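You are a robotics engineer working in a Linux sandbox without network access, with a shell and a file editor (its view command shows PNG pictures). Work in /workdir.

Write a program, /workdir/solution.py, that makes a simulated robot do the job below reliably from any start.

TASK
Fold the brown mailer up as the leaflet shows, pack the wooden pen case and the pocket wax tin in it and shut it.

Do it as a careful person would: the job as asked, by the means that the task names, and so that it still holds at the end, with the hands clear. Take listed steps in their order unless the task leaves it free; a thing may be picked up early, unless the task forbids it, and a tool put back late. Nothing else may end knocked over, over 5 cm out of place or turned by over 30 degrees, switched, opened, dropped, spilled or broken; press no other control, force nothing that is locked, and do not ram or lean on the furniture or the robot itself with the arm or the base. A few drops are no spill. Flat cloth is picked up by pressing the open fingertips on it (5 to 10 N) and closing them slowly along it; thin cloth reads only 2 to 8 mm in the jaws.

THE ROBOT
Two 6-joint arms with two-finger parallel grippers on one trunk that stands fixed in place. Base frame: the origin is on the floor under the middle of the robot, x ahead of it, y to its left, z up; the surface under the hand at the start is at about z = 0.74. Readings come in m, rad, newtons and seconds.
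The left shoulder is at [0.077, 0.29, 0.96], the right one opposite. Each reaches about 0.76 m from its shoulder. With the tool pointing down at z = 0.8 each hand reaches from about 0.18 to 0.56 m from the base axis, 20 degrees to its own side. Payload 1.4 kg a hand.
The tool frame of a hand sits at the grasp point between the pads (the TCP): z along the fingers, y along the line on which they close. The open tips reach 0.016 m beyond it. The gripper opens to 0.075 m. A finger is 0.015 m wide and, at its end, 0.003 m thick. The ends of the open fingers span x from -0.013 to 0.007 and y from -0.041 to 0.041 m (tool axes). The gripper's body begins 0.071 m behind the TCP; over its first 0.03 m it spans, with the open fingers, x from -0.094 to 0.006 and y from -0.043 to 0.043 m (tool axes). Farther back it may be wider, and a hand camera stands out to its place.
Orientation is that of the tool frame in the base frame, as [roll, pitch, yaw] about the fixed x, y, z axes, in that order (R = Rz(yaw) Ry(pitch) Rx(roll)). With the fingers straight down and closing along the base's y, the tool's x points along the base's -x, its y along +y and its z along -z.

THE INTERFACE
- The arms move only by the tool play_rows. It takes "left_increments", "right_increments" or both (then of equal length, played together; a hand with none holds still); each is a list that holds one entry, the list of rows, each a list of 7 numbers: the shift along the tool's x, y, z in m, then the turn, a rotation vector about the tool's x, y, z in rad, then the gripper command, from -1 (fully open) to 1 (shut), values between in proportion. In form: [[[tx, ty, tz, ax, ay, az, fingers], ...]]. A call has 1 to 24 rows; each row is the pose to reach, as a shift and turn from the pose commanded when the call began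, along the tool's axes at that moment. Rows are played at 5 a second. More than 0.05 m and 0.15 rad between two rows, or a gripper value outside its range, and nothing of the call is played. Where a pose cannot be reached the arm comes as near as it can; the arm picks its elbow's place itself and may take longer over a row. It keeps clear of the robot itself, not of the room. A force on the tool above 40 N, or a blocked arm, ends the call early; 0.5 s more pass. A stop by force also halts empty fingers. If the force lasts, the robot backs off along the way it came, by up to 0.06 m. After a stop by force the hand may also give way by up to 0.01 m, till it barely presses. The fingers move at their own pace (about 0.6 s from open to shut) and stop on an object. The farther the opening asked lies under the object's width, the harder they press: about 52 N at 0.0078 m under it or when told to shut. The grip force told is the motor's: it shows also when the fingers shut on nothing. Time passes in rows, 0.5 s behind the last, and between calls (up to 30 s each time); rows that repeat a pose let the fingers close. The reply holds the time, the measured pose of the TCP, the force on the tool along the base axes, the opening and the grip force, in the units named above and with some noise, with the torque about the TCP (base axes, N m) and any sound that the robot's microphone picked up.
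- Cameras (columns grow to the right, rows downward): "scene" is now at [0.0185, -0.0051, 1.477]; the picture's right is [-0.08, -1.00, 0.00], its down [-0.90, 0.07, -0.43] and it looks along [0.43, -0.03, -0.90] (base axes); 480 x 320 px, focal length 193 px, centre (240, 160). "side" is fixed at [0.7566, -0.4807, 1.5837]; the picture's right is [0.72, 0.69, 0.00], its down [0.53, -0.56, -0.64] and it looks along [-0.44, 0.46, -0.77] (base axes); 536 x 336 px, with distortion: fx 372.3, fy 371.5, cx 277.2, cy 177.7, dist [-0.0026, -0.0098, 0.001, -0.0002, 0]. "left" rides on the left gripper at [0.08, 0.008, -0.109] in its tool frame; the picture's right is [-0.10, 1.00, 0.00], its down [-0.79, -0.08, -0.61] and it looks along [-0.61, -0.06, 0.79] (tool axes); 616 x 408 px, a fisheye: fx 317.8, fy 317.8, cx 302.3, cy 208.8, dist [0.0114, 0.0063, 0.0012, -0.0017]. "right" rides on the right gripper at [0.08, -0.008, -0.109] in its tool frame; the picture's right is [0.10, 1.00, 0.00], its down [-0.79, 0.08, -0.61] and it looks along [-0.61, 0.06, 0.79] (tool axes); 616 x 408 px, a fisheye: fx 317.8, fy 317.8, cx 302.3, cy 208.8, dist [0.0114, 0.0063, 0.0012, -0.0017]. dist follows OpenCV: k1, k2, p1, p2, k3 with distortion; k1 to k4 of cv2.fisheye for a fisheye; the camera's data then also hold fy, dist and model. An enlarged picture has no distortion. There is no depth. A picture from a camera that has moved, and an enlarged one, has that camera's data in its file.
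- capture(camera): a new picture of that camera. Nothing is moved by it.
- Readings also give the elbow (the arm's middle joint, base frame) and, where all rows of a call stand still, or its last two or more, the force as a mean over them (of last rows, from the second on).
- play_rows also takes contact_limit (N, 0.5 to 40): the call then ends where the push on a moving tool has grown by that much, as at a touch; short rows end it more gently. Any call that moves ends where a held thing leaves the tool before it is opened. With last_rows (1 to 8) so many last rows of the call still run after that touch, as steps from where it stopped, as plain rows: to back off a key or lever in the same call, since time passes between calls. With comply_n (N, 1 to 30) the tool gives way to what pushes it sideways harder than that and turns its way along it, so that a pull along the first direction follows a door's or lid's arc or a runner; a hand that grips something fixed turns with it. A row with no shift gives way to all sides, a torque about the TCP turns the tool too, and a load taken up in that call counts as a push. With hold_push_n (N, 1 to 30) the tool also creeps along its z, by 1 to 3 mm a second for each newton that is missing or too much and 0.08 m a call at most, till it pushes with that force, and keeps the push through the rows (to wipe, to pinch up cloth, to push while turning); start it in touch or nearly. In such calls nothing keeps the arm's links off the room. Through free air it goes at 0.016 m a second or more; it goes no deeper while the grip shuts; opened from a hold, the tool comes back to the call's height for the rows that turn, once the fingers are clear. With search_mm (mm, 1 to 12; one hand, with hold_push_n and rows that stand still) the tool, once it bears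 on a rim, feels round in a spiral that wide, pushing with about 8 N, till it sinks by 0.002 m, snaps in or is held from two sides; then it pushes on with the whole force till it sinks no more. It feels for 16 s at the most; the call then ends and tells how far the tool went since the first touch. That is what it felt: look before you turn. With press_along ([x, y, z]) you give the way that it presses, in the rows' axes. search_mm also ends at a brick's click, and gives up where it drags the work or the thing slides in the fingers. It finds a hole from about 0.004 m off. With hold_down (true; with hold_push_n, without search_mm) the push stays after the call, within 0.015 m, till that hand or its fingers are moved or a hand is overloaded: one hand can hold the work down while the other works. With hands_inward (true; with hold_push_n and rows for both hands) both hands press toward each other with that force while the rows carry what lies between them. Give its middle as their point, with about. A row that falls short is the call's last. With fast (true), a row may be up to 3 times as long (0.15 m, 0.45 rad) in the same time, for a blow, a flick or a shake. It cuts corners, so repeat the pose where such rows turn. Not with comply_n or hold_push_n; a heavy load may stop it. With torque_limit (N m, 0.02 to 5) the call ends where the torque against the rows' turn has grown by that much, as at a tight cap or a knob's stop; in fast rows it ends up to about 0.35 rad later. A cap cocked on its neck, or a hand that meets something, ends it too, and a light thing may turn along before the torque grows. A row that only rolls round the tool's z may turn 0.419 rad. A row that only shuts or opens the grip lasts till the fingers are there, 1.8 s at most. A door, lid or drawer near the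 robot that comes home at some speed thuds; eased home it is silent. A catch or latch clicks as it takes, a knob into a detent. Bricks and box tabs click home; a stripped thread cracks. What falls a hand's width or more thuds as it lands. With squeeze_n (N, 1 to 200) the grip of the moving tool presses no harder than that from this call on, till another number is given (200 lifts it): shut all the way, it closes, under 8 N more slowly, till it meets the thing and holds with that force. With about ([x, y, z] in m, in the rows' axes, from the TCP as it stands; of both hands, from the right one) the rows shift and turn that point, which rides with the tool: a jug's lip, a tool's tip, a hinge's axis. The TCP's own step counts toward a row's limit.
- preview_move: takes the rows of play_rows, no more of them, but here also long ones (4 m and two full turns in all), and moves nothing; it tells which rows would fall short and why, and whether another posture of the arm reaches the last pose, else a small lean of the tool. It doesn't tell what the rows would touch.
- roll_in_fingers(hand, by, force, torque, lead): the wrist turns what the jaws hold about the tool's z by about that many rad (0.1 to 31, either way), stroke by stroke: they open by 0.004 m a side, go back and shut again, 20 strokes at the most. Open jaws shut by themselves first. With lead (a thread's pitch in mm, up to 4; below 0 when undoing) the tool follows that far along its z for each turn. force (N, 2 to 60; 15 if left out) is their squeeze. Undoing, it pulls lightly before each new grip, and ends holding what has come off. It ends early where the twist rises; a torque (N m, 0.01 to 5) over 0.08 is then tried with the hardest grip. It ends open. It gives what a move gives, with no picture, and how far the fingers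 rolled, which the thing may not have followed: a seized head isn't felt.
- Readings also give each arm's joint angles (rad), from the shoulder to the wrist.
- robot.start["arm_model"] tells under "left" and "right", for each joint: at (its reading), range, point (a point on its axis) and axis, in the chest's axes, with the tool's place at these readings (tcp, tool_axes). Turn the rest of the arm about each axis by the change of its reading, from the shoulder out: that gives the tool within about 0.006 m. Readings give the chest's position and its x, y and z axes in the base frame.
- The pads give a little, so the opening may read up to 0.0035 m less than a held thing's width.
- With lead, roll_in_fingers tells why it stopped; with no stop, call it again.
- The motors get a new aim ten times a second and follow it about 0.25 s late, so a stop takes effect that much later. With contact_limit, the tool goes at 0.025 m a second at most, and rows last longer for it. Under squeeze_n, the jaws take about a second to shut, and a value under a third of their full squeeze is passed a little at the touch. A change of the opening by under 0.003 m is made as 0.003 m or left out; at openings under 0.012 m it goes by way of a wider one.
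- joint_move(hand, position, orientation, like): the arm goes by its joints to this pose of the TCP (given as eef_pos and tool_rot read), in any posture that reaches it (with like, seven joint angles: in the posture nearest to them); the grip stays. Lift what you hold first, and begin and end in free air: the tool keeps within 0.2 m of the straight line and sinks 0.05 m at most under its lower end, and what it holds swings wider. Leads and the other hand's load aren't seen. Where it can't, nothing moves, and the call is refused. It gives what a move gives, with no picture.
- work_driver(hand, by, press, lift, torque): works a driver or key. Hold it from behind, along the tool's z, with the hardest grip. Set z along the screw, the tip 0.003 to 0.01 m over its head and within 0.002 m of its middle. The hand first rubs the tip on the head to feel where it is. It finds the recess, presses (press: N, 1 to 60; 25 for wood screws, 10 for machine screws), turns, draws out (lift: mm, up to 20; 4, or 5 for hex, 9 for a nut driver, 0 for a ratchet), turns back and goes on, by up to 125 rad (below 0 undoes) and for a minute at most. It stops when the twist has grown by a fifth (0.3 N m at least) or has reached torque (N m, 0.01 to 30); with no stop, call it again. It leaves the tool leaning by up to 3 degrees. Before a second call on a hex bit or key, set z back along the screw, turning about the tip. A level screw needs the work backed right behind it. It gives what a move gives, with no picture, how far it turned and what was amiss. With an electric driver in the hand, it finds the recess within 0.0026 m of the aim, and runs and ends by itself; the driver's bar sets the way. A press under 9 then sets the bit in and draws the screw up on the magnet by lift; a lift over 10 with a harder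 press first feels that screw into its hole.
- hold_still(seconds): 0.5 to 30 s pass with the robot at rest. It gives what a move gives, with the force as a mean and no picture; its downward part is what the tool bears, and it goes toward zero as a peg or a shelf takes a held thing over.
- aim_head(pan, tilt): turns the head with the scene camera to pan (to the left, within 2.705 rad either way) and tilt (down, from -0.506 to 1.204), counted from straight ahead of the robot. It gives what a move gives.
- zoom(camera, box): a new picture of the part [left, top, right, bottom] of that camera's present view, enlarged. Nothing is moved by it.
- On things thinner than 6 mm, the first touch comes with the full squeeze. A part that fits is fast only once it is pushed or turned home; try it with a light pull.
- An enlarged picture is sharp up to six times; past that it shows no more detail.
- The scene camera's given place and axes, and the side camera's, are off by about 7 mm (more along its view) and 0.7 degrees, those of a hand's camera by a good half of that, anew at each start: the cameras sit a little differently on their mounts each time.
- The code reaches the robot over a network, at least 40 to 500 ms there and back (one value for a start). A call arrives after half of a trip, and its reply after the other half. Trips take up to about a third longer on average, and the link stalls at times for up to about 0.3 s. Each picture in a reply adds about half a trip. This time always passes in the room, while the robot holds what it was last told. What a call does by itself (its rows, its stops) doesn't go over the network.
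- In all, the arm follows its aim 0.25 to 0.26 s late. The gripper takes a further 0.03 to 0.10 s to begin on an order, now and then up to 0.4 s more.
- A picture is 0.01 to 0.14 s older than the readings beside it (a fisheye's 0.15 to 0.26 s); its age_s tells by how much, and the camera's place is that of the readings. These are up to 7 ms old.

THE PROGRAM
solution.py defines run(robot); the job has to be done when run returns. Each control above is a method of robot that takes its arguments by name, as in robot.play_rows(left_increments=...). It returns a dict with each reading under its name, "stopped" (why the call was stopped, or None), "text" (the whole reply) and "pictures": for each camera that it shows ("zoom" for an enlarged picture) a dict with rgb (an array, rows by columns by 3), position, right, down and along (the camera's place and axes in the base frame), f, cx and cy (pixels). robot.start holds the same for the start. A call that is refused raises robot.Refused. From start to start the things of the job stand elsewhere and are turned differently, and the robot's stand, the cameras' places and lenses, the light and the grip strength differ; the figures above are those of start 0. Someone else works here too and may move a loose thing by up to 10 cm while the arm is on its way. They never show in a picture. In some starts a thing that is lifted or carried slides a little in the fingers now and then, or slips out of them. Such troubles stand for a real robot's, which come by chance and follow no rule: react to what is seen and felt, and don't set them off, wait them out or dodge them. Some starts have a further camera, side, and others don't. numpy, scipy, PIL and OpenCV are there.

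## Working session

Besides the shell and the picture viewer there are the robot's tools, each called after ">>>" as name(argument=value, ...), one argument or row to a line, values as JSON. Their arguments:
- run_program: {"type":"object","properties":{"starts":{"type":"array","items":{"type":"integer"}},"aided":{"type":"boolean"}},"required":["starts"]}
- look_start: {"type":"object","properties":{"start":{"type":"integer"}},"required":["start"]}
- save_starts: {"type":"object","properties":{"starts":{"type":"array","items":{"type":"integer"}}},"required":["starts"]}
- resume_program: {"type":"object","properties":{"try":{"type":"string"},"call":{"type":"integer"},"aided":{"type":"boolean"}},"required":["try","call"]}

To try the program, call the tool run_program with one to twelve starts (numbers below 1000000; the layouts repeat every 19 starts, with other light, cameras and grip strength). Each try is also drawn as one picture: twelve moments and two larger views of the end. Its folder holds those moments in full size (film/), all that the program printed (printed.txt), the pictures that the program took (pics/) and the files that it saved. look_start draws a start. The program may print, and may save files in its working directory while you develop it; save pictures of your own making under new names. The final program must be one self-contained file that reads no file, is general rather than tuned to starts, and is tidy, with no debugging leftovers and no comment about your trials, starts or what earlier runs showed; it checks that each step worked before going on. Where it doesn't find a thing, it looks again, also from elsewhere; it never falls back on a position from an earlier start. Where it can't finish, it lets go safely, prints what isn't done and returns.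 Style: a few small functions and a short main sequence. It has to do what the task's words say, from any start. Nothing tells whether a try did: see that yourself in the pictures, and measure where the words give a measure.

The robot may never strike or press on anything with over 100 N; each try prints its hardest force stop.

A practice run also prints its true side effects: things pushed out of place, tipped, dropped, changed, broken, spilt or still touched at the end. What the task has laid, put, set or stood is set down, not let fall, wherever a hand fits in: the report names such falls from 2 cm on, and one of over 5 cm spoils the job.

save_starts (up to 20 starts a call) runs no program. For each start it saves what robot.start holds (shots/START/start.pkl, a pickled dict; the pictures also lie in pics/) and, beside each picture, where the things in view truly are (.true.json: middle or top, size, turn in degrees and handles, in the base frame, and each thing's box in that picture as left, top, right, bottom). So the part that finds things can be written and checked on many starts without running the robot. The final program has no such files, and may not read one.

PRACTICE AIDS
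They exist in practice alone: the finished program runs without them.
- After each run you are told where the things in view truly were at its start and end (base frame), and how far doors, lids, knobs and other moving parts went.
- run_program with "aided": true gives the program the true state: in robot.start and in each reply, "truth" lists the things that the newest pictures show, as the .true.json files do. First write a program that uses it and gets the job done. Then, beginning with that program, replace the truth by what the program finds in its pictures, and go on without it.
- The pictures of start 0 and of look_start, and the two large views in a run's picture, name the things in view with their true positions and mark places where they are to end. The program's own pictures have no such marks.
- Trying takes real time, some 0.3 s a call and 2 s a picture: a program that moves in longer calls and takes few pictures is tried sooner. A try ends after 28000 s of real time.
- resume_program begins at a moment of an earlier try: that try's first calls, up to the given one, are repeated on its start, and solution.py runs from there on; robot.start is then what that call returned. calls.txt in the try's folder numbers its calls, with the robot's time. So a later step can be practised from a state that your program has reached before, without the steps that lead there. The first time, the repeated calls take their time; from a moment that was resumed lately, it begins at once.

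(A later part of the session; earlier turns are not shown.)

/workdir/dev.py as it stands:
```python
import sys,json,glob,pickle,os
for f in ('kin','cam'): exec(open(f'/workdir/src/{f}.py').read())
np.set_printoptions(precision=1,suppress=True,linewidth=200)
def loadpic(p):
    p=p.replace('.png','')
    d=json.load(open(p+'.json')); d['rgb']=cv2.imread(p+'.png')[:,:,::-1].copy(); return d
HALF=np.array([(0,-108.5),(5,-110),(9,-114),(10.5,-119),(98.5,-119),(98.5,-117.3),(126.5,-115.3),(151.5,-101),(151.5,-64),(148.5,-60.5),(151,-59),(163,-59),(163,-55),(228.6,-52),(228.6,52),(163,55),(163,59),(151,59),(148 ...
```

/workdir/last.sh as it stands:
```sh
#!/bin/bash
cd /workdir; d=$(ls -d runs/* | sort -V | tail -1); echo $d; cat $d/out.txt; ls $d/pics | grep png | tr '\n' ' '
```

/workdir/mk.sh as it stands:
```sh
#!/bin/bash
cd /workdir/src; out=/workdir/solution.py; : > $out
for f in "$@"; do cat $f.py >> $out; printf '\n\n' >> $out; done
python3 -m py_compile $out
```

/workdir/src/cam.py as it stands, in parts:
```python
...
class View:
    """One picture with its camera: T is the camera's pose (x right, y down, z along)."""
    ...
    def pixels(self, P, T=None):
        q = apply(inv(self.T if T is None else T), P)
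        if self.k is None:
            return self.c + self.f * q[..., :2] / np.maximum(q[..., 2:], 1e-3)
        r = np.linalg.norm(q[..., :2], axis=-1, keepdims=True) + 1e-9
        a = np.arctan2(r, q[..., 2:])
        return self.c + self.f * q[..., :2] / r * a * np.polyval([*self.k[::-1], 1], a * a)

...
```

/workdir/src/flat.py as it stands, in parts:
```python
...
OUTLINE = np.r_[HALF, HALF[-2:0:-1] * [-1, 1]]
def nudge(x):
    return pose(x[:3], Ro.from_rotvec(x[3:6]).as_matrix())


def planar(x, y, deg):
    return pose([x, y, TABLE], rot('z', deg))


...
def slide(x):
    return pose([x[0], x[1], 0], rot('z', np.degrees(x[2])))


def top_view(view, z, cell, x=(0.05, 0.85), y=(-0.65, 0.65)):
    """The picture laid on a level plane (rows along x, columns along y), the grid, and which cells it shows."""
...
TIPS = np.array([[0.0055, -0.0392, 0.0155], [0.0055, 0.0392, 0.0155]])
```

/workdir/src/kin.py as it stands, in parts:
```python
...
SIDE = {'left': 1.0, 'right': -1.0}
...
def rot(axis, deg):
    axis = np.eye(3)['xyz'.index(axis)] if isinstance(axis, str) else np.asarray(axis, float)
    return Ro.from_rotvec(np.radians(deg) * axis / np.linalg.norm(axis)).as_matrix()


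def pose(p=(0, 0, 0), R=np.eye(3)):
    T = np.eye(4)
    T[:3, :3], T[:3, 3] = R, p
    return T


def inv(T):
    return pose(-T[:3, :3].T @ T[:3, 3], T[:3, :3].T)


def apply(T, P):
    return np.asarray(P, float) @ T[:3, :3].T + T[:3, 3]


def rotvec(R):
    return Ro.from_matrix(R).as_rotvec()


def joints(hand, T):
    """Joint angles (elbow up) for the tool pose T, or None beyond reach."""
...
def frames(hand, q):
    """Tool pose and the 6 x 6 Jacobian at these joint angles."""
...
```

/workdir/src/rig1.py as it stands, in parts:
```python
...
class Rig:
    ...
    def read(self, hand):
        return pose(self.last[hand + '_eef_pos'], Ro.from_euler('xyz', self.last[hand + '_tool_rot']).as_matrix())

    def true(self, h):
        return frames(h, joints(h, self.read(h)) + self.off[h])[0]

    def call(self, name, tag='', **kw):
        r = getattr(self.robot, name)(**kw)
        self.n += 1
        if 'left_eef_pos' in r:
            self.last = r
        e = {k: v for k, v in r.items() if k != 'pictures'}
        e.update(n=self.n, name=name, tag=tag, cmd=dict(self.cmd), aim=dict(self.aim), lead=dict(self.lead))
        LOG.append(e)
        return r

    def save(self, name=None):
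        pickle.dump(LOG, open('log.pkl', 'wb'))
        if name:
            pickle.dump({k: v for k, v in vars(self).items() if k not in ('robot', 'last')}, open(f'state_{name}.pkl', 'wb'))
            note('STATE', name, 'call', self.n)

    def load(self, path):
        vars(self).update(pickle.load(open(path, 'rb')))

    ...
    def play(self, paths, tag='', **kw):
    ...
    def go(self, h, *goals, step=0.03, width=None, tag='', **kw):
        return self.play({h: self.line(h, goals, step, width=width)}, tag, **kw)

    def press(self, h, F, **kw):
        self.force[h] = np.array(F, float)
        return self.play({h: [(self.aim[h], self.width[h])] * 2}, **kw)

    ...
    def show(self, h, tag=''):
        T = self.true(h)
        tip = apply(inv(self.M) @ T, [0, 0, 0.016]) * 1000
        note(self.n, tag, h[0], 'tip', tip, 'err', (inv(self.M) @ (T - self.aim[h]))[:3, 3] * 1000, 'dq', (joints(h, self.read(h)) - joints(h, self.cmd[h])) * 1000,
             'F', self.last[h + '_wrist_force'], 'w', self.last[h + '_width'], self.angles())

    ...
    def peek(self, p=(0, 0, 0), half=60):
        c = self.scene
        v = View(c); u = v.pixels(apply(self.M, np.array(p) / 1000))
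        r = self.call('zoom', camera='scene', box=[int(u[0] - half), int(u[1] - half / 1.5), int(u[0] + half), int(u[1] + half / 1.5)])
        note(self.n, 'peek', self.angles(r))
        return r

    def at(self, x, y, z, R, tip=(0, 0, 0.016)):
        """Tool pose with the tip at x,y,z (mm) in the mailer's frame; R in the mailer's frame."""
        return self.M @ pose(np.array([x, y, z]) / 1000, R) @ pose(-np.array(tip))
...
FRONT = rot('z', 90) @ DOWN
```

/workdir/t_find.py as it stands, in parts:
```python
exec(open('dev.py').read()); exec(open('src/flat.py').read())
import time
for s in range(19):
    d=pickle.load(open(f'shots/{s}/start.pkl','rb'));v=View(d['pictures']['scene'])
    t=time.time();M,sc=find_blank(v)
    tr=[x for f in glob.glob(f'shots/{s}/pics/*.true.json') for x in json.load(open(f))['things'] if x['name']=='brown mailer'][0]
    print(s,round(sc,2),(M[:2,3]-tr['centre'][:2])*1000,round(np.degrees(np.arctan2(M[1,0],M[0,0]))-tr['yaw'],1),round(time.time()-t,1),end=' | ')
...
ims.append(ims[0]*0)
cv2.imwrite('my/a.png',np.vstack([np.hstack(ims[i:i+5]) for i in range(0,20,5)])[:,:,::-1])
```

```bash
cd /workdir; ./last.sh
```

```text
runs/013_start15
58 rot7 l tip [-193.     0.3    3.2] err [ 2.6 -0.7 -2.6] dq [ -8.2 -71.3 -54.1   4.4 -86.6 -32.6] F [4.2, -0.5, 18.5] w 0.0715 liw=3 lwt=3 @[0.349, 0.057, 0.741] -104.0 t0
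97.4 0.0715 10.0 [3.2, 3.2] [1.  5.3]
59 rot10 l tip [-192.7    0.5    5.1] err [ 2.8 -0.5 -2.6] dq [ -5.5 -71.6 -54.6  -0.  -59.7 -36. ] F [3.6, 0.0, 18.0] w 0.0715 liw=5 lwt=5 @[0.349, 0.057, 0.742] -104.0 t0
98.6 0.0715 9.9 [5.2, 5.1] [0.9 9.3]
STATE r10 call 59
60 rot14 l tip [-191.8    0.6    7.8] err [ 3.1 -0.3 -2.3] dq [ -8.  -81.4 -29.3   6.3 -37.8 -46.5] F [-1.2, 1.1, 15.5] w 0.0712 liw=7 lwt=7 @[0.349, 0.057, 0.741] -104.0 t0
99.8 0.0712 8.1 [7.3, 7.2] [ 1.4 14.2]
61 rot20 l tip [-191.     0.7   10.2] err [ 3.1 -0.  -3.5] dq [ -3.6 -98.9 -43.2  25.8  17.2 -49.3] F [1.7, 0.4, 20.9] w 0.066 liw=11 lwt=10 @[0.349, 0.055, 0.742] -103.0 t0
101.6 0.066 8.0 [10.9, 10.1] [-0.3 20.7]
STATE r20 call 61
62 rot27 l tip [-189.1    0.6   13.8] err [ 3.6 -0.1 -4.1] dq [ -3.5 -93.1 -48.4  38.1  65.4 -58.8] F [1.1, 1.0, 21.3] w 0.0629 liw=14 lwt=13 @[0.349, 0.055, 0.742] -103.0 t0
103.3 0.0629 8.1 [14.5, 13.3] [-0.8 28.3]
63 rot35 l tip [-188.4   -0.2   16.9] err [ 1.9 -0.8 -5.3] dq [ -6.5 -85.8 -47.9  49.3 122.4 -69.2] F [2.5, 2.9, 20.0] w 0.0551 liw=35 @[0.349, 0.053, 0.742] -103.0 t0
105.2 0.0551 12.3 [34.6, 0.4] [-2.3 36.1]
64 rot45 l tip [-184.3   -0.3   20.5] err [ 2.  -0.9 -6.6] dq [-11.6 -91.3 -33.3  49.5 162.1 -95.3] F [2.3, 2.6, 18.7] w 0.0551 liw=44 @[0.349, 0.053, 0.742] -103.0 t0
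106.7 0.0551 11.1 [43.9, 0.4] [-3.2 44.2]
STATE w2 call 65
66 open l tip [-190.1   -0.5   27.3] err [-3.2 -1.2 -0.3] dq [-10.3 -89.3 -41.2  78.4 207.  -72. ] F [4.5, 2.4, 20.5] w 0.0736 liw=18 @[0.349, 0.053, 0.742] -103.0 t0
67 wait l tip [-190.1   -0.7   27.4] err [-3.2 -1.4 -0.2] dq [-10.4 -89.9 -40.7  79.2 206.9 -68.1] F [3.9, 1.9, 20.2] w 0.0736 liw=18 @[0.349, 0.053, 0.742] -103.0 t0
085_left.png 
```

```bash
cd /workdir; pip list 2>/dev/null | head -50 | tr '\n' ';' | tr -s ' '; echo; tail -6 runs/009_start7/out.txt | head -3; tail -4 runs/009_start12/out.txt | head -1
cat > src/e4.py <<'E'
def run(robot):
    g = Rig(robot); g.load('/workdir/runs/013_start15/state_w2.pkl')
    h = 'left'
    g.play({h: [(g.aim[h], 0.075)] * 1}); g.show(h, 'open')
    g.point = {}
    g.force[h] = np.zeros(3)
    g.go(h, g.M @ pose([0, 0, .05]) @ inv(g.M) @ g.aim[h]); g.show(h, 'up')
    g.go(h, g.at(-260, 0, 60, FRONT), width=0); g.show(h, 'out')
    Rr = rot('y', 35) @ rot('z', 180) @ FRONT
    g.go('right', g.at(-60, 0, 120, Rr), g.at(-140, 0, 20, Rr), width=0, step=.04); g.show('right')
    g.go('right', g.at(-140, 0, 3, Rr), step=.01); g.press('right', [0, 0, -15]); g.show('right')
    g.peek((-150, 0, 0), 45)
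    R = rot('y', -25) @ FRONT
    def arc(a, r=45, b=4):
        a = np.radians(a)
        return g.at(-165 - r * np.cos(a) - b * np.sin(a), 0, 1.5 + r * np.sin(a) - b * np.cos(a), R)
    g.go(h, g.at(-250, 0, 5, R), g.at(-218, 0, 5, R), step=.01); g.show(h, 'under')
    g.save('u')
    for top in (60, 75, 90):
        g.go(h, *[arc(a) for a in np.linspace(20, top, 8)], step=.01); g.show(h, f'top{top}')
        g.go(h, *[arc(a) for a in np.linspace(top, 15, 8)], step=.01); g.show(h, f'back')
    g.save('v')
E
./mk.sh kin cam rig1 flat e4
```

```text
right 182 [0.8 0.6 0.3 2.4 2.1 1. ]
right 162 [1.1 0.8 0.6 3.6 4.3 1.5]
[387.2  50.4] -110.68573785193763  @[0.389, 0.054, 0.741] -110.0 t0 1.5005305463599858
[414.4 -20.5] -69.52261261574746  @[0.409, -0.02, 0.741] -69.0 t0 1.520466058063291
```

>>> resume_program(
  try="runs/013_start15",
  call=65,
  aided=true,
)

```text
start 15: the program ran to its end; ended at 141 s after 15 calls; force stops 0; side effects: order box left side is still touched; order box left inner is still touched; picture: runs/014_start15/film.png
truly, at the start (base frame, m): brown mailer middle [0.35, 0.056, 0.741], turned -104.0 degrees; wooden pen case middle [0.527, -0.205, 0.749], turned 79.0 degrees; brown mailer inside top [0.353, 0.055, 0.743], turned -104.0 degrees; pocket wax tin middle [0.469, 0.436, 0.749], turned -19.0 degrees; brown mailer right inner wall middle [0.303, -0.137, 0.741], turned to 0.0 degrees (shut 90.0, open 0.0); brown mailer right wall top middle [0.311, -0.105, 0.741], turned to 0.0 degrees (shut 90.0, open 0.0); brown mailer left inner wall middle [0.396, 0.249, 0.741], turned to 0.0 degrees (shut 90.0, open 0.0); brown mailer left front ear middle [0.294, 0.196, 0.741], turned to -0.0 degrees (shut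 90.0, open 0.0); brown mailer right outer wall middle [0.319, -0.072, 0.741], turned to -0.0 degrees (shut 90.0, open 0.0); brown mailer left wall top middle [0.388, 0.217, 0.741], turned to 0.0 degrees (shut 90.0, open 0.0); brown mailer right back ear middle [0.405, -0.084, 0.741], turned to 0.0 degrees (shut 90.0, open 0.0); brown mailer left outer wall middle [0.38, 0.184, 0.741], turned to -0.0 degrees (shut 90.0, open 0.0); brown mailer right front ear middle [0.236, -0.043, 0.741], turned to -0.0 degrees (shut 90.0, open 0.0); brown mailer right lid wing middle [0.493, -0.094, 0.741], turned to 0.0 degrees (shut 90.0, open 0.0)
truly, at the end (base frame, m): brown mailer middle [0.351, 0.056, 0.741], turned -103.0 degrees; wooden pen case middle [0.527, -0.205, 0.749], turned 79.0 degrees; brown mailer inside top [0.355, 0.055, 0.743], turned -103.0 degrees; pocket wax tin middle [0.469, 0.436, 0.749], turned -19.0 degrees; brown mailer left outer wall middle [0.38, 0.184, 0.741], turned to -0.0 degrees (shut 90.0, open 0.0); brown mailer left inner wall middle [0.394, 0.243, 0.761], turned to 37.5 degrees (shut 90.0, open 0.0); brown mailer left wall top middle [0.388, 0.217, 0.742], turned to 1.6 degrees (shut 90.0, open 0.0); brown mailer left back ear middle [0.463, 0.156, 0.742], turned to 0.0 degrees (shut 90.0, open 0.0); brown mailer left front ear middle [0.294, 0.195, 0.742], turned to 0.0 degrees (shut 90.0, open 0.0); brown mailer back wall middle [0.437, 0.036, 0.741], turned to 0.0 degrees (shut 90.0, open 0.0); brown mailer front wall middle [0.265, 0.075, 0.742], turned to 0.0 degrees (shut 90.0, open 0.0); brown mailer left lid wing middle [0.546, 0.126, 0.742], turned to 0.0 degrees (shut 90.0, open 0.0); brown mailer lid middle [0.521, 0.017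, 0.741], turned to 0.0 degrees (shut 90.0, open 0.0); brown mailer right outer wall middle [0.321, -0.072, 0.741], turned to -0.0 degrees (shut 90.0, open 0.0); brown mailer right back ear middle [0.408, -0.083, 0.742], turned to 0.0 degrees (shut 90.0, open 0.0); brown mailer right front ear middle [0.239, -0.045, 0.742], turned to 0.0 degrees (shut 90.0, open 0.0)
truly, parts that move: brown mailer right inner wall turns from 90 (shut) to 0 (open) degrees: 0 at the start, 0 to 0 on the way, 0 at the end; brown mailer right wall top turns from 90 (shut) to 0 (open) degrees: 0 at the start, 0 to 0 on the way, 0 at the end; brown mailer left inner wall turns from 90 (shut) to 0 (open) degrees: 0 at the start, 0 to 69.2 on the way, 37.5 at the end; brown mailer left front ear turns from 90 (shut) to 0 (open) degrees: -0 at the start, -0 to -0 on the way, 0 at the end; brown mailer right outer wall turns from 90 (shut) to 0 (open) degrees: -0 at the start, -0 to -0 on the way, -0 at the end; brown mailer left wall top turns from 90 (shut) to 0 (open) degrees: 0 at the start, -0.5 to 13.3 on the way, 1.6 at the end; brown mailer right back ear turns from 90 (shut) to 0 (open) degrees: 0 at the start, 0 to 0 on the way, 0 at the end; brown mailer left outer wall turns from 90 (shut) to 0 (open) degrees: -0 at the start, -0.1 to -0 on the way, -0 at the end
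```

```bash
cd /workdir; ./last.sh
```

```text
runs/014_start15
66 open l tip [-190.1   -0.5   27.2] err [-3.2 -1.2 -0.4] dq [-10.3 -89.  -41.1  78.1 207.  -72. ] F [4.2, 2.1, 20.9] w 0.0736 liw=18 @[0.349, 0.053, 0.742] -103.0 t0
67 up l tip [-186.2    6.2   77.1] err [ 0.4  4.9 -0.2] dq [ -7.1  27.9  13.  -31.2  -8.3  24.3] F [0.8, 1.1, -1.3] w 0.0749 liw=18 @[0.348, 0.051, 0.742] -103.0 t0
68 out l tip [-266.8    1.6   63.6] err [-6.4  1.4  3.6] dq [  1.8 -28.4  19.2 -23.5  43.   32.7] F [-5.4, -0.2, 0.6] w 0.0473 liw=18 @[0.348, 0.051, 0.742] -103.0 t0
70  r tip [-136.3    1.1   19.8] err [ 3.7  1.1 -0.2] dq [-11.5 -26.5  35.3  14.8 -18.3 -20.2] F [-2.9, -5.7, 1.9] w 0.0 liw=18 @[0.348, 0.051, 0.742] -103.0 t0
72  r tip [-143.6   -0.6    3.2] err [-3.2 -0.7 -0.1] dq [  -3.9 -124.2  -61.2 -129.9   23.2  -34.6] F [-5.9, -8.9, 20.9] w 0.0 liw=18 @[0.351, 0.055, 0.742] -103.0 t0
73 peek liw=18 @[0.351, 0.055, 0.742] -103.0 t0
74 under l tip [-224.7   -1.8    2.9] err [-6.6 -1.8 -2.1] dq [-23.1  30.  -13.4  15.   24.6 -26.9] F [5.2, 5.0, -1.6] w 0.0 liw=18 @[0.351, 0.056, 0.741] -103.0 t0
STATE u call 74
75 top60 l tip [-200.6   -2.1   37.3] err [-9.2 -2.1 -0.9] dq [-21.8  21.9 -10.4 -19.6  44.8 -24.1] F [5.5, 4.2, -0.7] w 0.0 liw=44 lwt=12 @[0.351, 0.056, 0.741] -103.0 t0
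76 back l tip [-221.9   -1.9   11.7] err [-11.8  -1.9   2.7] dq [ -7.1 -32.3  19.7  25.   27.2  15.3] F [-5.4, 2.1, 3.1] w 0.0 liw=25 lwt=2 @[0.351, 0.056, 0.742] -103.0 t0
77 top75 l tip [-188.9   -1.1   43.4] err [-7.9 -1.  -0.3] dq [-14.9  23.9 -18.   14.4  51.1 -18.3] F [4.7, 3.8, -0.5] w 0.0 liw=57 lwt=12 @[0.351, 0.056, 0.741] -103.0 t0
78 back l tip [-222.2   -1.9   11.2] err [-12.2  -1.7   2.2] dq [-10.5 -20.6   5.   40.   20.2   6.2] F [-5.6, 2.1, 3.1] w 0.0 liw=26 @[0.351, 0.056, 0.741] -103.0 t0
79 top90 l tip [-178.3   -0.6   44.9] err [-8.8 -0.8 -1.4] dq [-19.7  18.   -4.4   5.8  45.1 -25.4] F [6.6, 3.1, -0.8] w 0.0 liw=69 lwt=12 @[0.351, 0.056, 0.741] -103.0 t0
80 back l tip [-216.3    1.5   12.2] err [-6.4  1.3  3.1] dq [  1.1 -33.9  22.3  14.5   6.7  17.3] F [-5.0, 0.5, 2.6] w 0.0 liw=38 lwt=2 @[0.351, 0.056, 0.741] -103.0 t0
STATE v call 80
087_left.png 097_zoom.png 
```

```bash
cd /workdir
python3 - <<'E'
exec(open('dev.py').read()); exec(open('src/flat.py').read())
ims=[]
for s in range(19):
    st=pickle.load(open(f'shots/{s}/start.pkl','rb'))
    tr={}
    for f in glob.glob(f'shots/{s}/pics/*.true.json'):
        d=json.load(open(f))
        for t in (d if isinstance(d,list) else d['things']): tr[t['name']]=t
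    m=tr.get('brown mailer');p=tr.get('wooden pen case');t=tr.get('pocket wax tin')
    print(s,m and (m['centre'][:2],m['yaw']),p and (p['centre'][:2],p['yaw']),t and t['centre'][:2],[ (k,v.get('centre')) for k,v in tr.items() if 'mailer' not in k and 'pen' not in k and 'tin' not in k])
    v=View(st['pictures']['scene'])
    rgb,P,seen=top_view(v,.743,.004,(0.05,.9),(-.6,.6))
    im=np.ascontiguousarray(rgb[::-1,::-1,::-1]).astype(np.uint8)
    f=lambda q:(int((.6-q[1])/.004),int((.9-q[0])/.004))
    if m:
        o=apply(planar(*m['centre'][:2],m['yaw']),np.c_[OUTLINE,0*OUTLINE[:,0]]); cv2.polylines(im,[np.array([f(q) for q in o])],True,(0,255,255))
    o=apply(planar(.41,0,-90),np.c_[OUTLINE,0*OUTLINE[:,0]]); cv2.polylines(im,[np.array([f(q) for q in o])],True,(255,0,0))
    if t: cv2.circle(im,f(t['centre']),6,(0,0,255))
    if p: cv2.polylines(im,[np.array([f(q) for q in apply(planar(*p['centre'][:2],p['yaw']),[[.075,.018,0],[-.075,.018,0],[-.075,-.018,0],[.075,-.018,0]])])],True,(0,0,255))
    cv2.putText(im,str(s),(3,15),0,.5,(0,0,255)); ims.append(im)
ims.append(ims[0]*0)
cv2.imwrite('my/a.png',np.vstack([np.hstack(ims[i:i+5]) for i in range(0,20,5)]))
E
```

```text
0 ([0.368, -0.059], 118.0) ([0.342, -0.305], 48.0) [0.373, 0.333] []
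1 ([0.46, -0.001], -90.0) ([0.541, -0.45], -139.0) [0.59, 0.239] []
2 ([0.32, -0.012], -112.0) ([0.464, -0.359], -121.0) [0.36, 0.274] []
3 ([0.28, 0.019], -116.0) ([0.442, -0.284], 14.0) [0.26, 0.337] []
4 ([0.319, -0.026], -118.0) ([0.489, -0.323], 89.0) [0.215, 0.151] []
5 ([0.304, 0.071], -81.0) ([0.396, -0.252], 43.0) [0.427, 0.306] []
6 ([0.279, 0.038], -79.0) ([0.428, -0.215], 75.0) [0.4, 0.462] []
7 ([0.389, 0.054], -110.0) ([0.513, -0.333], 112.0) [0.412, 0.376] []
8 ([0.314, -0.037], -119.0) ([0.581, -0.398], -3.0) [0.303, 0.249] []
9 ([0.466, 0.034], -60.0) ([0.515, -0.293], 63.0) [0.484, 0.287] []
10 ([0.33, -0.075], -65.0) ([0.548, -0.292], 152.0) [0.385, 0.184] []
11 ([0.319, -0.072], -118.0) ([0.482, -0.352], 95.0) [0.524, 0.225] []
12 ([0.409, -0.02], -69.0) ([0.356, -0.307], -23.0) [0.475, 0.335] []
13 ([0.351, -0.037], -113.0) ([0.497, -0.336], -144.0) [0.355, 0.334] []
14 ([0.415, 0.169], -99.0) ([0.546, -0.199], 156.0) [0.476, 0.464] []
15 ([0.35, 0.056], -104.0) ([0.527, -0.205], 79.0) [0.469, 0.436] []
16 ([0.491, -0.049], 88.0) ([0.369, -0.378], 63.0) [0.549, 0.339] []
17 ([0.389, 0.115], -136.0) ([0.376, -0.15], 111.0) [0.313, 0.411] []
18 ([0.333, 0.007], -122.0) ([0.516, -0.309], 93.0) [0.429, 0.295] []
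```

View /workdir/my/a.png

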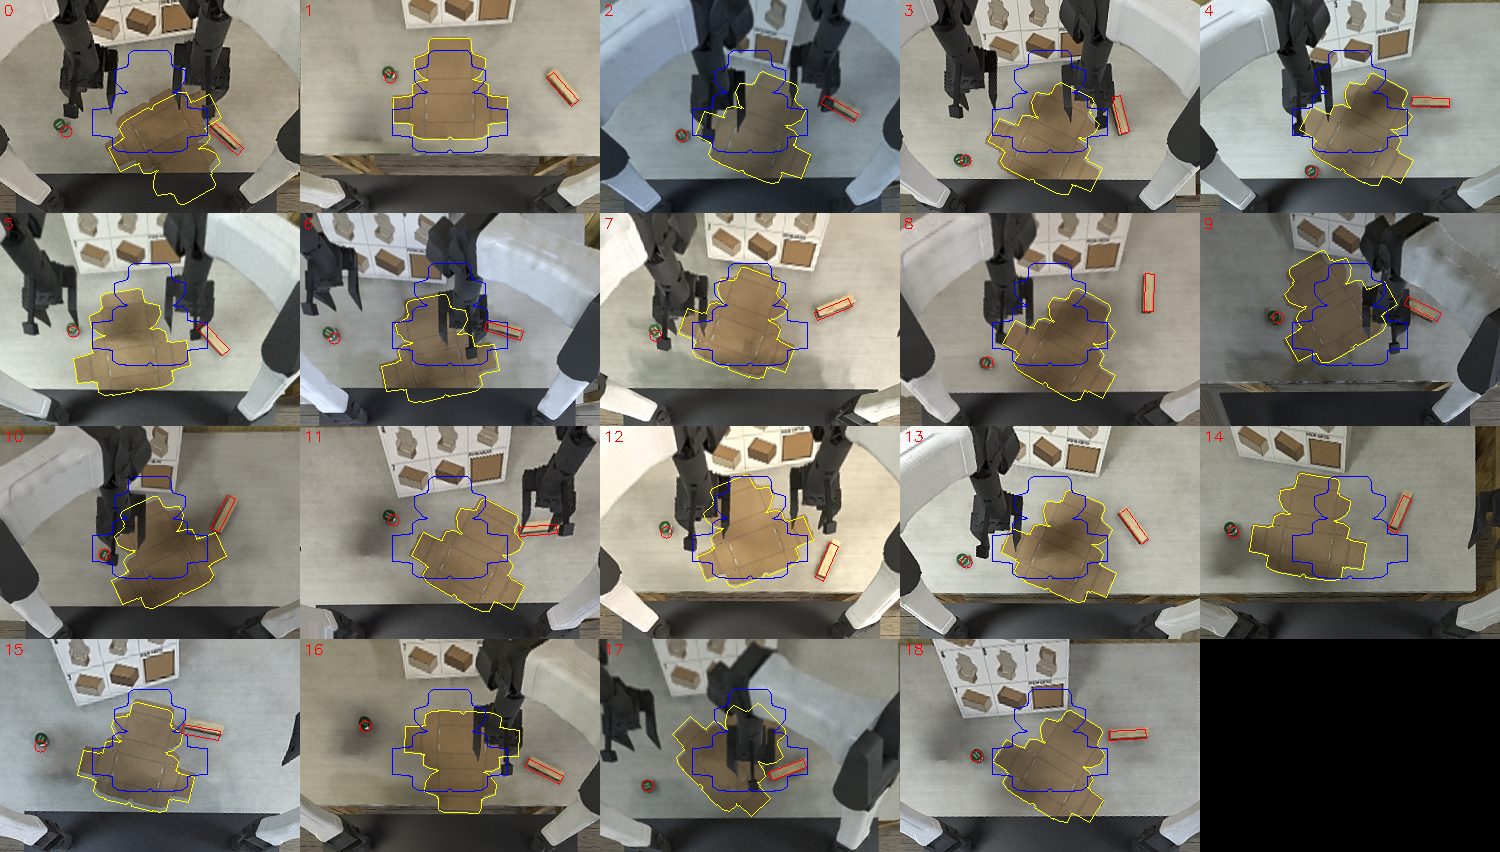

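```bash
cd /workdir; python3 - <<'E'
exec(open('dev.py').read())
for run in ('009_start7','009_start12','009_start15'):
    L=pickle.load(open(f'runs/{run}/log.pkl','rb'))
    for h in SIDE:
        A=[];prev=None
        for e in L:
            if e['name']!='play_rows' or e['tag']!='survey': continue
            if prev is not None and np.allclose(prev,e['cmd'][h]): continue
            prev=e['cmd'][h]
            T=pose(e[h+'_eef_pos'],Ro.from_euler('xyz',e[h+'_tool_rot']).as_matrix())
            A.append((e['lead'][h],(joints(h,e['cmd'][h])-joints(h,T))*1000))
        A=A[1:] if h=='right' else A[:-0 or None]
        l=np.array([a[0] for a in A]);d=np.array([a[1] for a in A])
        print(run,h)
        for j in range(6): print('  j',j+1,'+',np.round(d[l[:,j]>.9,j]).astype(int),'-',np.round(d[l[:,j]<-.9,j]).astype(int))
E
```

```text
009_start7 left
  j 1 + [ 0  9 10  7  3] - [-9 -8 -6  6]
  j 2 + [23 25 22 22 24 30] - [-30 -29 -11]
  j 3 + [12 15 10  9] - [-20 -25 -28 -30 -20]
  j 4 + [26 34 18 40 31 13] - [-22 -40 -14]
  j 5 + [15 12 36 32 27 12] - [-48 -47 -34]
  j 6 + [26 19 42 15 38] - [-45 -42 -27  -4]
009_start7 right
  j 1 + [0 4 7 6] - [-5 -6 -3]
  j 2 + [39 21 22 27] - [-34 -31 -29]
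  j 3 + [20 31  9 27] - [-59 -13 -22]
  j 4 + [48 27 37] - [-25 -59 -22 -24]
  j 5 + [28 27 23] - [  3  -1 -35 -43]
  j 6 + [15 23 39 28 38] - [-42 -41]
009_start12 left
  j 1 + [-1  7  7  7] - [-8 -7 -2  3]
  j 2 + [34 30 24 18 11] - [-32 -25 -25]
  j 3 + [17 15 15 20] - [-50 -31 -12 -13]
  j 4 + [55 39 22 12] - [-25 -47 -28 -23]
  j 5 + [16 11 33 22 27] - [-37 -46 -10]
  j 6 + [25 21 43 26 26] - [-47 -38  -6]
009_start12 right
  j 1 + [6 6 5 5 7] - [ -8 -12  -6]
  j 2 + [19 28 27 25 29] - [-30 -27]
  j 3 + [14 15  5 13] - [-12 -26 -19 -26]
  j 4 + [22 28 15 33 27] - [-20 -41 -14]
  j 5 + [10  7 30 23 22] - [-45 -44 -35]
  j 6 + [32 18 43 17 36] - [-44 -37 -27]
009_start15 left
  j 1 + [ 7  5 11  8  7] - [-13 -11  -9  -3]
  j 2 + [27 20 22 21 23 23] - [-30 -27]
  j 3 + [14 12  1  9] - [-34 -19 -21 -16  -4]
  j 4 + [32 28 27 36 27  8] - [-23 -38 -16]
  j 5 + [28 22 22  3] - [  9   5 -42 -44 -32]
  j 6 + [35 18 43 14 42] - [-50 -40 -29 -18]
009_start15 right
  j 1 + [-1  4  3  4 11] - [-9 -8 -4]
  j 2 + [44 28 20 23 44] - [-28]
  j 3 + [12 12  9 11] - [-69 -28 -13 -47]
  j 4 + [44 22 33 36] - [-23 -45 -23 -17]
  j 5 + [16 22 24] - [ 10   6 -38 -44 -33]
  j 6 + [15 18 17 21 32] - [-45 -32 -21]
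```

```bash
cd /workdir; cat > an7.py <<'E'
exec(open('dev.py').read()); exec(open('src/flat.py').read())
TR={'7':(.389,.054,-110),'12':(.409,-.02,-69),'15':(.35,.056,-104)}
def grav(h,q):
    T,J=frames(h,q)
    c=T[:3,:3]@[-.03,0,-.12]
    F=np.array([0,0,-10.])
    return J.T@np.r_[F,np.cross(c,F)]
for st in TR:
  data,M=pickle.load(open(f'runs/009_start{st}/cal.pkl','rb'))
  for h in data:
    v=View.__new__(View); vars(v).update(data[h]['view']); data[h]['view']=v
  print(st,[ (data[h]['tips']-data[h]['view'].pixels(TIPS,data[h]['mount'])).ravel() for h in data])
  for mode in ('','lead','grav','leadgrav','notip','notipleadgrav'):
    def res(x,show=False):
        B=M@slide(x[:3]);out=[];raw=[]
        for i,h in enumerate(SIDE):
            p=x[15+12*i:27+12*i];d=data[h];mount=d['mount']@nudge(p[6:])
            for q,lead,C,info,count in d['shots']:
                dq=p[:6].copy()
                if 'lead' in mode: dq-=x[3:9]*lead
                if 'grav' in mode: dq+=x[9:15]*grav(h,q)
                E=inv(B@C)@frames(h,q+dq)[0]@mount
                spread=np.linalg.inv(info)+np.diag([.0005]*3+[.002]*3)**2
                e=np.r_[E[:3,3],rotvec(E[:3,:3])];raw.append(e)
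                out+=list(np.linalg.solve(np.linalg.cholesky(spread),e))
            if 'notip' not in mode: out+=list((d['view'].pixels(TIPS,mount)-d['tips']).ravel()/.5)
            out+=list(p/np.repeat([.025,.003,.005],[6,3,3]))
        out+=list(x[3:9]/.01)+list(x[9:15]/np.array([.005,.005,.005,.02,.02,.02]))
        return np.array(raw) if show else np.array(out)
    r=least_squares(res,np.zeros(39),loss='soft_l1',f_scale=2,x_scale=.01)
    B=M@slide(r.x[:3]);x=r.x*1000
    print(' ',mode.ljust(14),'cost %.0f'%r.cost,'dM',(B[:2,3]-TR[st][:2])*1000,'%.1f'%(np.degrees(np.arctan2(B[1,0],B[0,0]))-TR[st][2]),'raw',res(r.x,1).std(0)*1000,'bl',x[3:9],'g',x[9:15],'mountL',x[21:27],'R',x[33:39])
E
python3 an7.py
```

```text
7 [array([-10.6,  -2.7, -17. ,  -3.7]), array([-1.1, -2.6,  3.4, -3.9])]
                 cost 145 dM [-1.9 -3.3] -0.7 raw [1.5 0.8 0.7 3.3 7.4 8.8] bl [ 0.  0.  0.  0.  0. -0.] g [ 0.  0. -0. -0. -0.  0.] mountL [ 4.   2.1 -5.7 -0.6 16.8  7.1] R [-0.4  1.8  2.8  3.3  1.   4.5]
  lead           cost 92 dM [-4.2 -3.1] -0.5 raw [1.2 0.8 0.7 3.6 4.1 4.6] bl [1.7 2.1 1.3 2.8 4.4 8.2] g [-0.  0. -0. -0. -0.  0.] mountL [ 3.2  1.8 -6.5 -3.1 23.   5.3] R [-0.5  1.3  2.8  0.4  0.9  5.4]
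  grav           cost 125 dM [-1.9 -3. ] -0.6 raw [1.6 0.8 0.6 2.8 7.6 6.5] bl [ 0.  0.  0. -0.  0. -0.] g [ 0.   0.7  0.3  7.9 20.2 79.5] mountL [ 3.9  1.9 -5.4 -0.9 17.5  7.4] R [-0.4  1.7  3.2  4.2  0.6  4.6]
  leadgrav       cost 68 dM [-1.7 -2.7] -0.4 raw [1.3 0.5 0.4 2.4 4.2 3.5] bl [1.9 2.  0.1 3.6 4.  8.2] g [-0.   2.8  1.3 14.6  5.2 11.2] mountL [ 2.8  1.6 -6.4 -3.3 25.7  4.2] R [-0.2  1.1  3.2 -0.2 -1.5  5.3]
  notip          cost 135 dM [-1.6 -3.2] -0.6 raw [1.6 0.8 0.7 3.3 7.5 8.7] bl [-0. -0.  0. -0.  0.  0.] g [-0.  0.  0. -0. -0.  0.] mountL [ 4.2  2.6 -5.9 -0.8 16.6  7.8] R [0.6 2.4 2.2 2.7 2.1 3.7]
  notipleadgrav  cost 58 dM [-1.9 -2.8] -0.3 raw [1.2 0.6 0.4 2.3 4.3 3.2] bl [2.  2.3 0.5 4.6 3.3 8.2] g [ 0.   3.1  0.8 16.6 11.6  7. ] mountL [ 4.2  1.  -6.5 -2.  24.   8.6] R [ 0.   0.9  2.6  0.2 -0.5  1.7]
12 [array([ 4.2, -3.2, 11.3, -0.4]), array([ 5.9, 10.4, 10.2, 11.3])]
                 cost 163 dM [ 5.  -0.7] -0.5 raw [1.3 0.6 1.1 6.7 6.1 5.9] bl [-0.  0. -0. -0.  0. -0.] g [ 0.  0. -0.  0.  0. -0.] mountL [ -1.5   1.    4.9   4.9 -14.3 -15.1] R [ -0.8  -5.1   3.1   1.6 -20.6  -5.7]
  lead           cost 136 dM [ 3.6 -0.4] -0.6 raw [1.1 0.7 1.  6.6 6.1 3.9] bl [ 1.2  1.9  0.9 -0.4  1.5  5.3] g [ 0.  0. -0. -0.  0.  0.] mountL [ -1.3   0.9   4.5   4.  -16.1 -15.6] R [ -0.7  -5.3   2.7   0.5 -20.9  -5.5]
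  grav           cost 153 dM [ 6.6 -1.6] -0.7 raw [1.5 0.6 0.9 6.3 6.1 5.9] bl [ 0. -0. -0. -0. -0. -0.] g [ 0.   1.  -0.8 12.4 -1.1 28.4] mountL [ -1.5   0.8   5.2   4.1 -14.1 -14.9] R [ -0.8  -5.3   3.2   0.9 -20.1  -6.1]
  leadgrav       cost 124 dM [ 5.9 -1.1] -0.6 raw [1.2 0.5 0.9 6.1 6.1 4.1] bl [ 1.4  1.7 -0.3  0.1  3.3  5.4] g [ -0.    3.8   0.4  12.7 -12.6   3.7] mountL [ -1.5   0.5   4.9   1.9 -14.1 -15.8] R [ -0.6  -5.5   2.9  -1.  -21.8  -5.7]
  notip          cost 154 dM [ 5.4 -0.7] -0.6 raw [1.4 0.6 1.  6.7 6.3 5.8] bl [ 0. -0.  0. -0.  0. -0.] g [ 0.  0.  0. -0. -0. -0.] mountL [ -1.3   2.1   3.6   4.6 -19.3  -9.7] R [ -1.3  -4.7   2.2   1.4 -18.9  -7.9]
  notipleadgrav  cost 116 dM [ 6.1 -1.2] -0.6 raw [1.1 0.5 0.9 6.  6.  4. ] bl [2.1 2.  0.5 0.3 2.6 5.5] g [ 0.   2.8 -1.7 12.5 -9.3 -0.9] mountL [ -1.3   0.9   3.4   2.2 -19.4  -9.9] R [ -1.   -5.5   1.6  -0.5 -19.9  -8.4]
15 [array([-8.9,  2.4, -6.7,  0.5]), array([ 4.9,  0.7, 12.9,  2.3])]
                 cost 252 dM [-3.8 10.5] 2.1 raw [ 1.8  0.7  1.4  5.7 12.4  7.9] bl [ 0. -0. -0. -0. -0. -0.] g [ 0. -0.  0.  0. -0.  0.] mountL [ 0.6 -1.4  1.9 -3.6 22.3  5.7] R [ -0.8  -2.    6.7  -4.1 -24.8  -2.9]
  lead           cost 123 dM [-1.9  9.6] 1.9 raw [1.4 0.6 1.2 4.2 8.1 3.7] bl [ 3.5  1.4  2.3 -4.8 -5.6 -7.4] g [ 0. -0. -0. -0. -0. -0.] mountL [ 1.3 -1.2  1.1 -2.9 15.7 10.2] R [ -0.7  -1.6   5.6  -1.9 -24.2  -5.5]
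  grav           cost 207 dM [-2.1  9.6] 1.9 raw [ 1.5  0.5  1.4  4.9 12.4  6.3] bl [-0.  0. -0. -0.  0. -0.] g [  0.    4.6   3.7   3.5 -46.7 -23.6] mountL [ 0.7 -1.6  1.8 -4.9 20.9  6.9] R [ -0.9  -2.5   7.1  -7.5 -24.   -3.2]
  leadgrav       cost 105 dM [0.  9.6] 1.8 raw [1.3 0.8 0.9 3.3 7.9 3.4] bl [ 3.9  1.6  2.2 -4.4 -3.2 -6.6] g [  0.    1.4  -3.    6.6 -32.3 -13. ] mountL [ 1.2 -1.5  1.2 -4.8 16.2 10.7] R [ -0.9  -2.1   5.7  -5.8 -22.3  -6.1]
  notip          cost 238 dM [-3.6 10.5] 2.0 raw [ 2.   0.6  1.3  5.4 11.6  8.4] bl [-0. -0. -0.  0.  0.  0.] g [ 0. -0. -0.  0.  0. -0.] mountL [ 2.6 -1.5  1.9 -4.3 20.9 10.2] R [ -2.5  -1.9   6.6  -5.3 -23.6  -6. ]
  notipleadgrav  cost 99 dM [ 0.2 10.1] 1.9 raw [1.3 0.8 0.9 3.2 7.6 3.1] bl [ 4.6  1.9  2.7 -4.1 -3.5 -6.4] g [ -0.    0.6  -3.8   4.5 -34.1 -18.8] mountL [ 1.1 -0.9  0.  -5.3 16.  11.2] R [ -1.1  -1.3   4.   -5.9 -21.6  -7.1]
```

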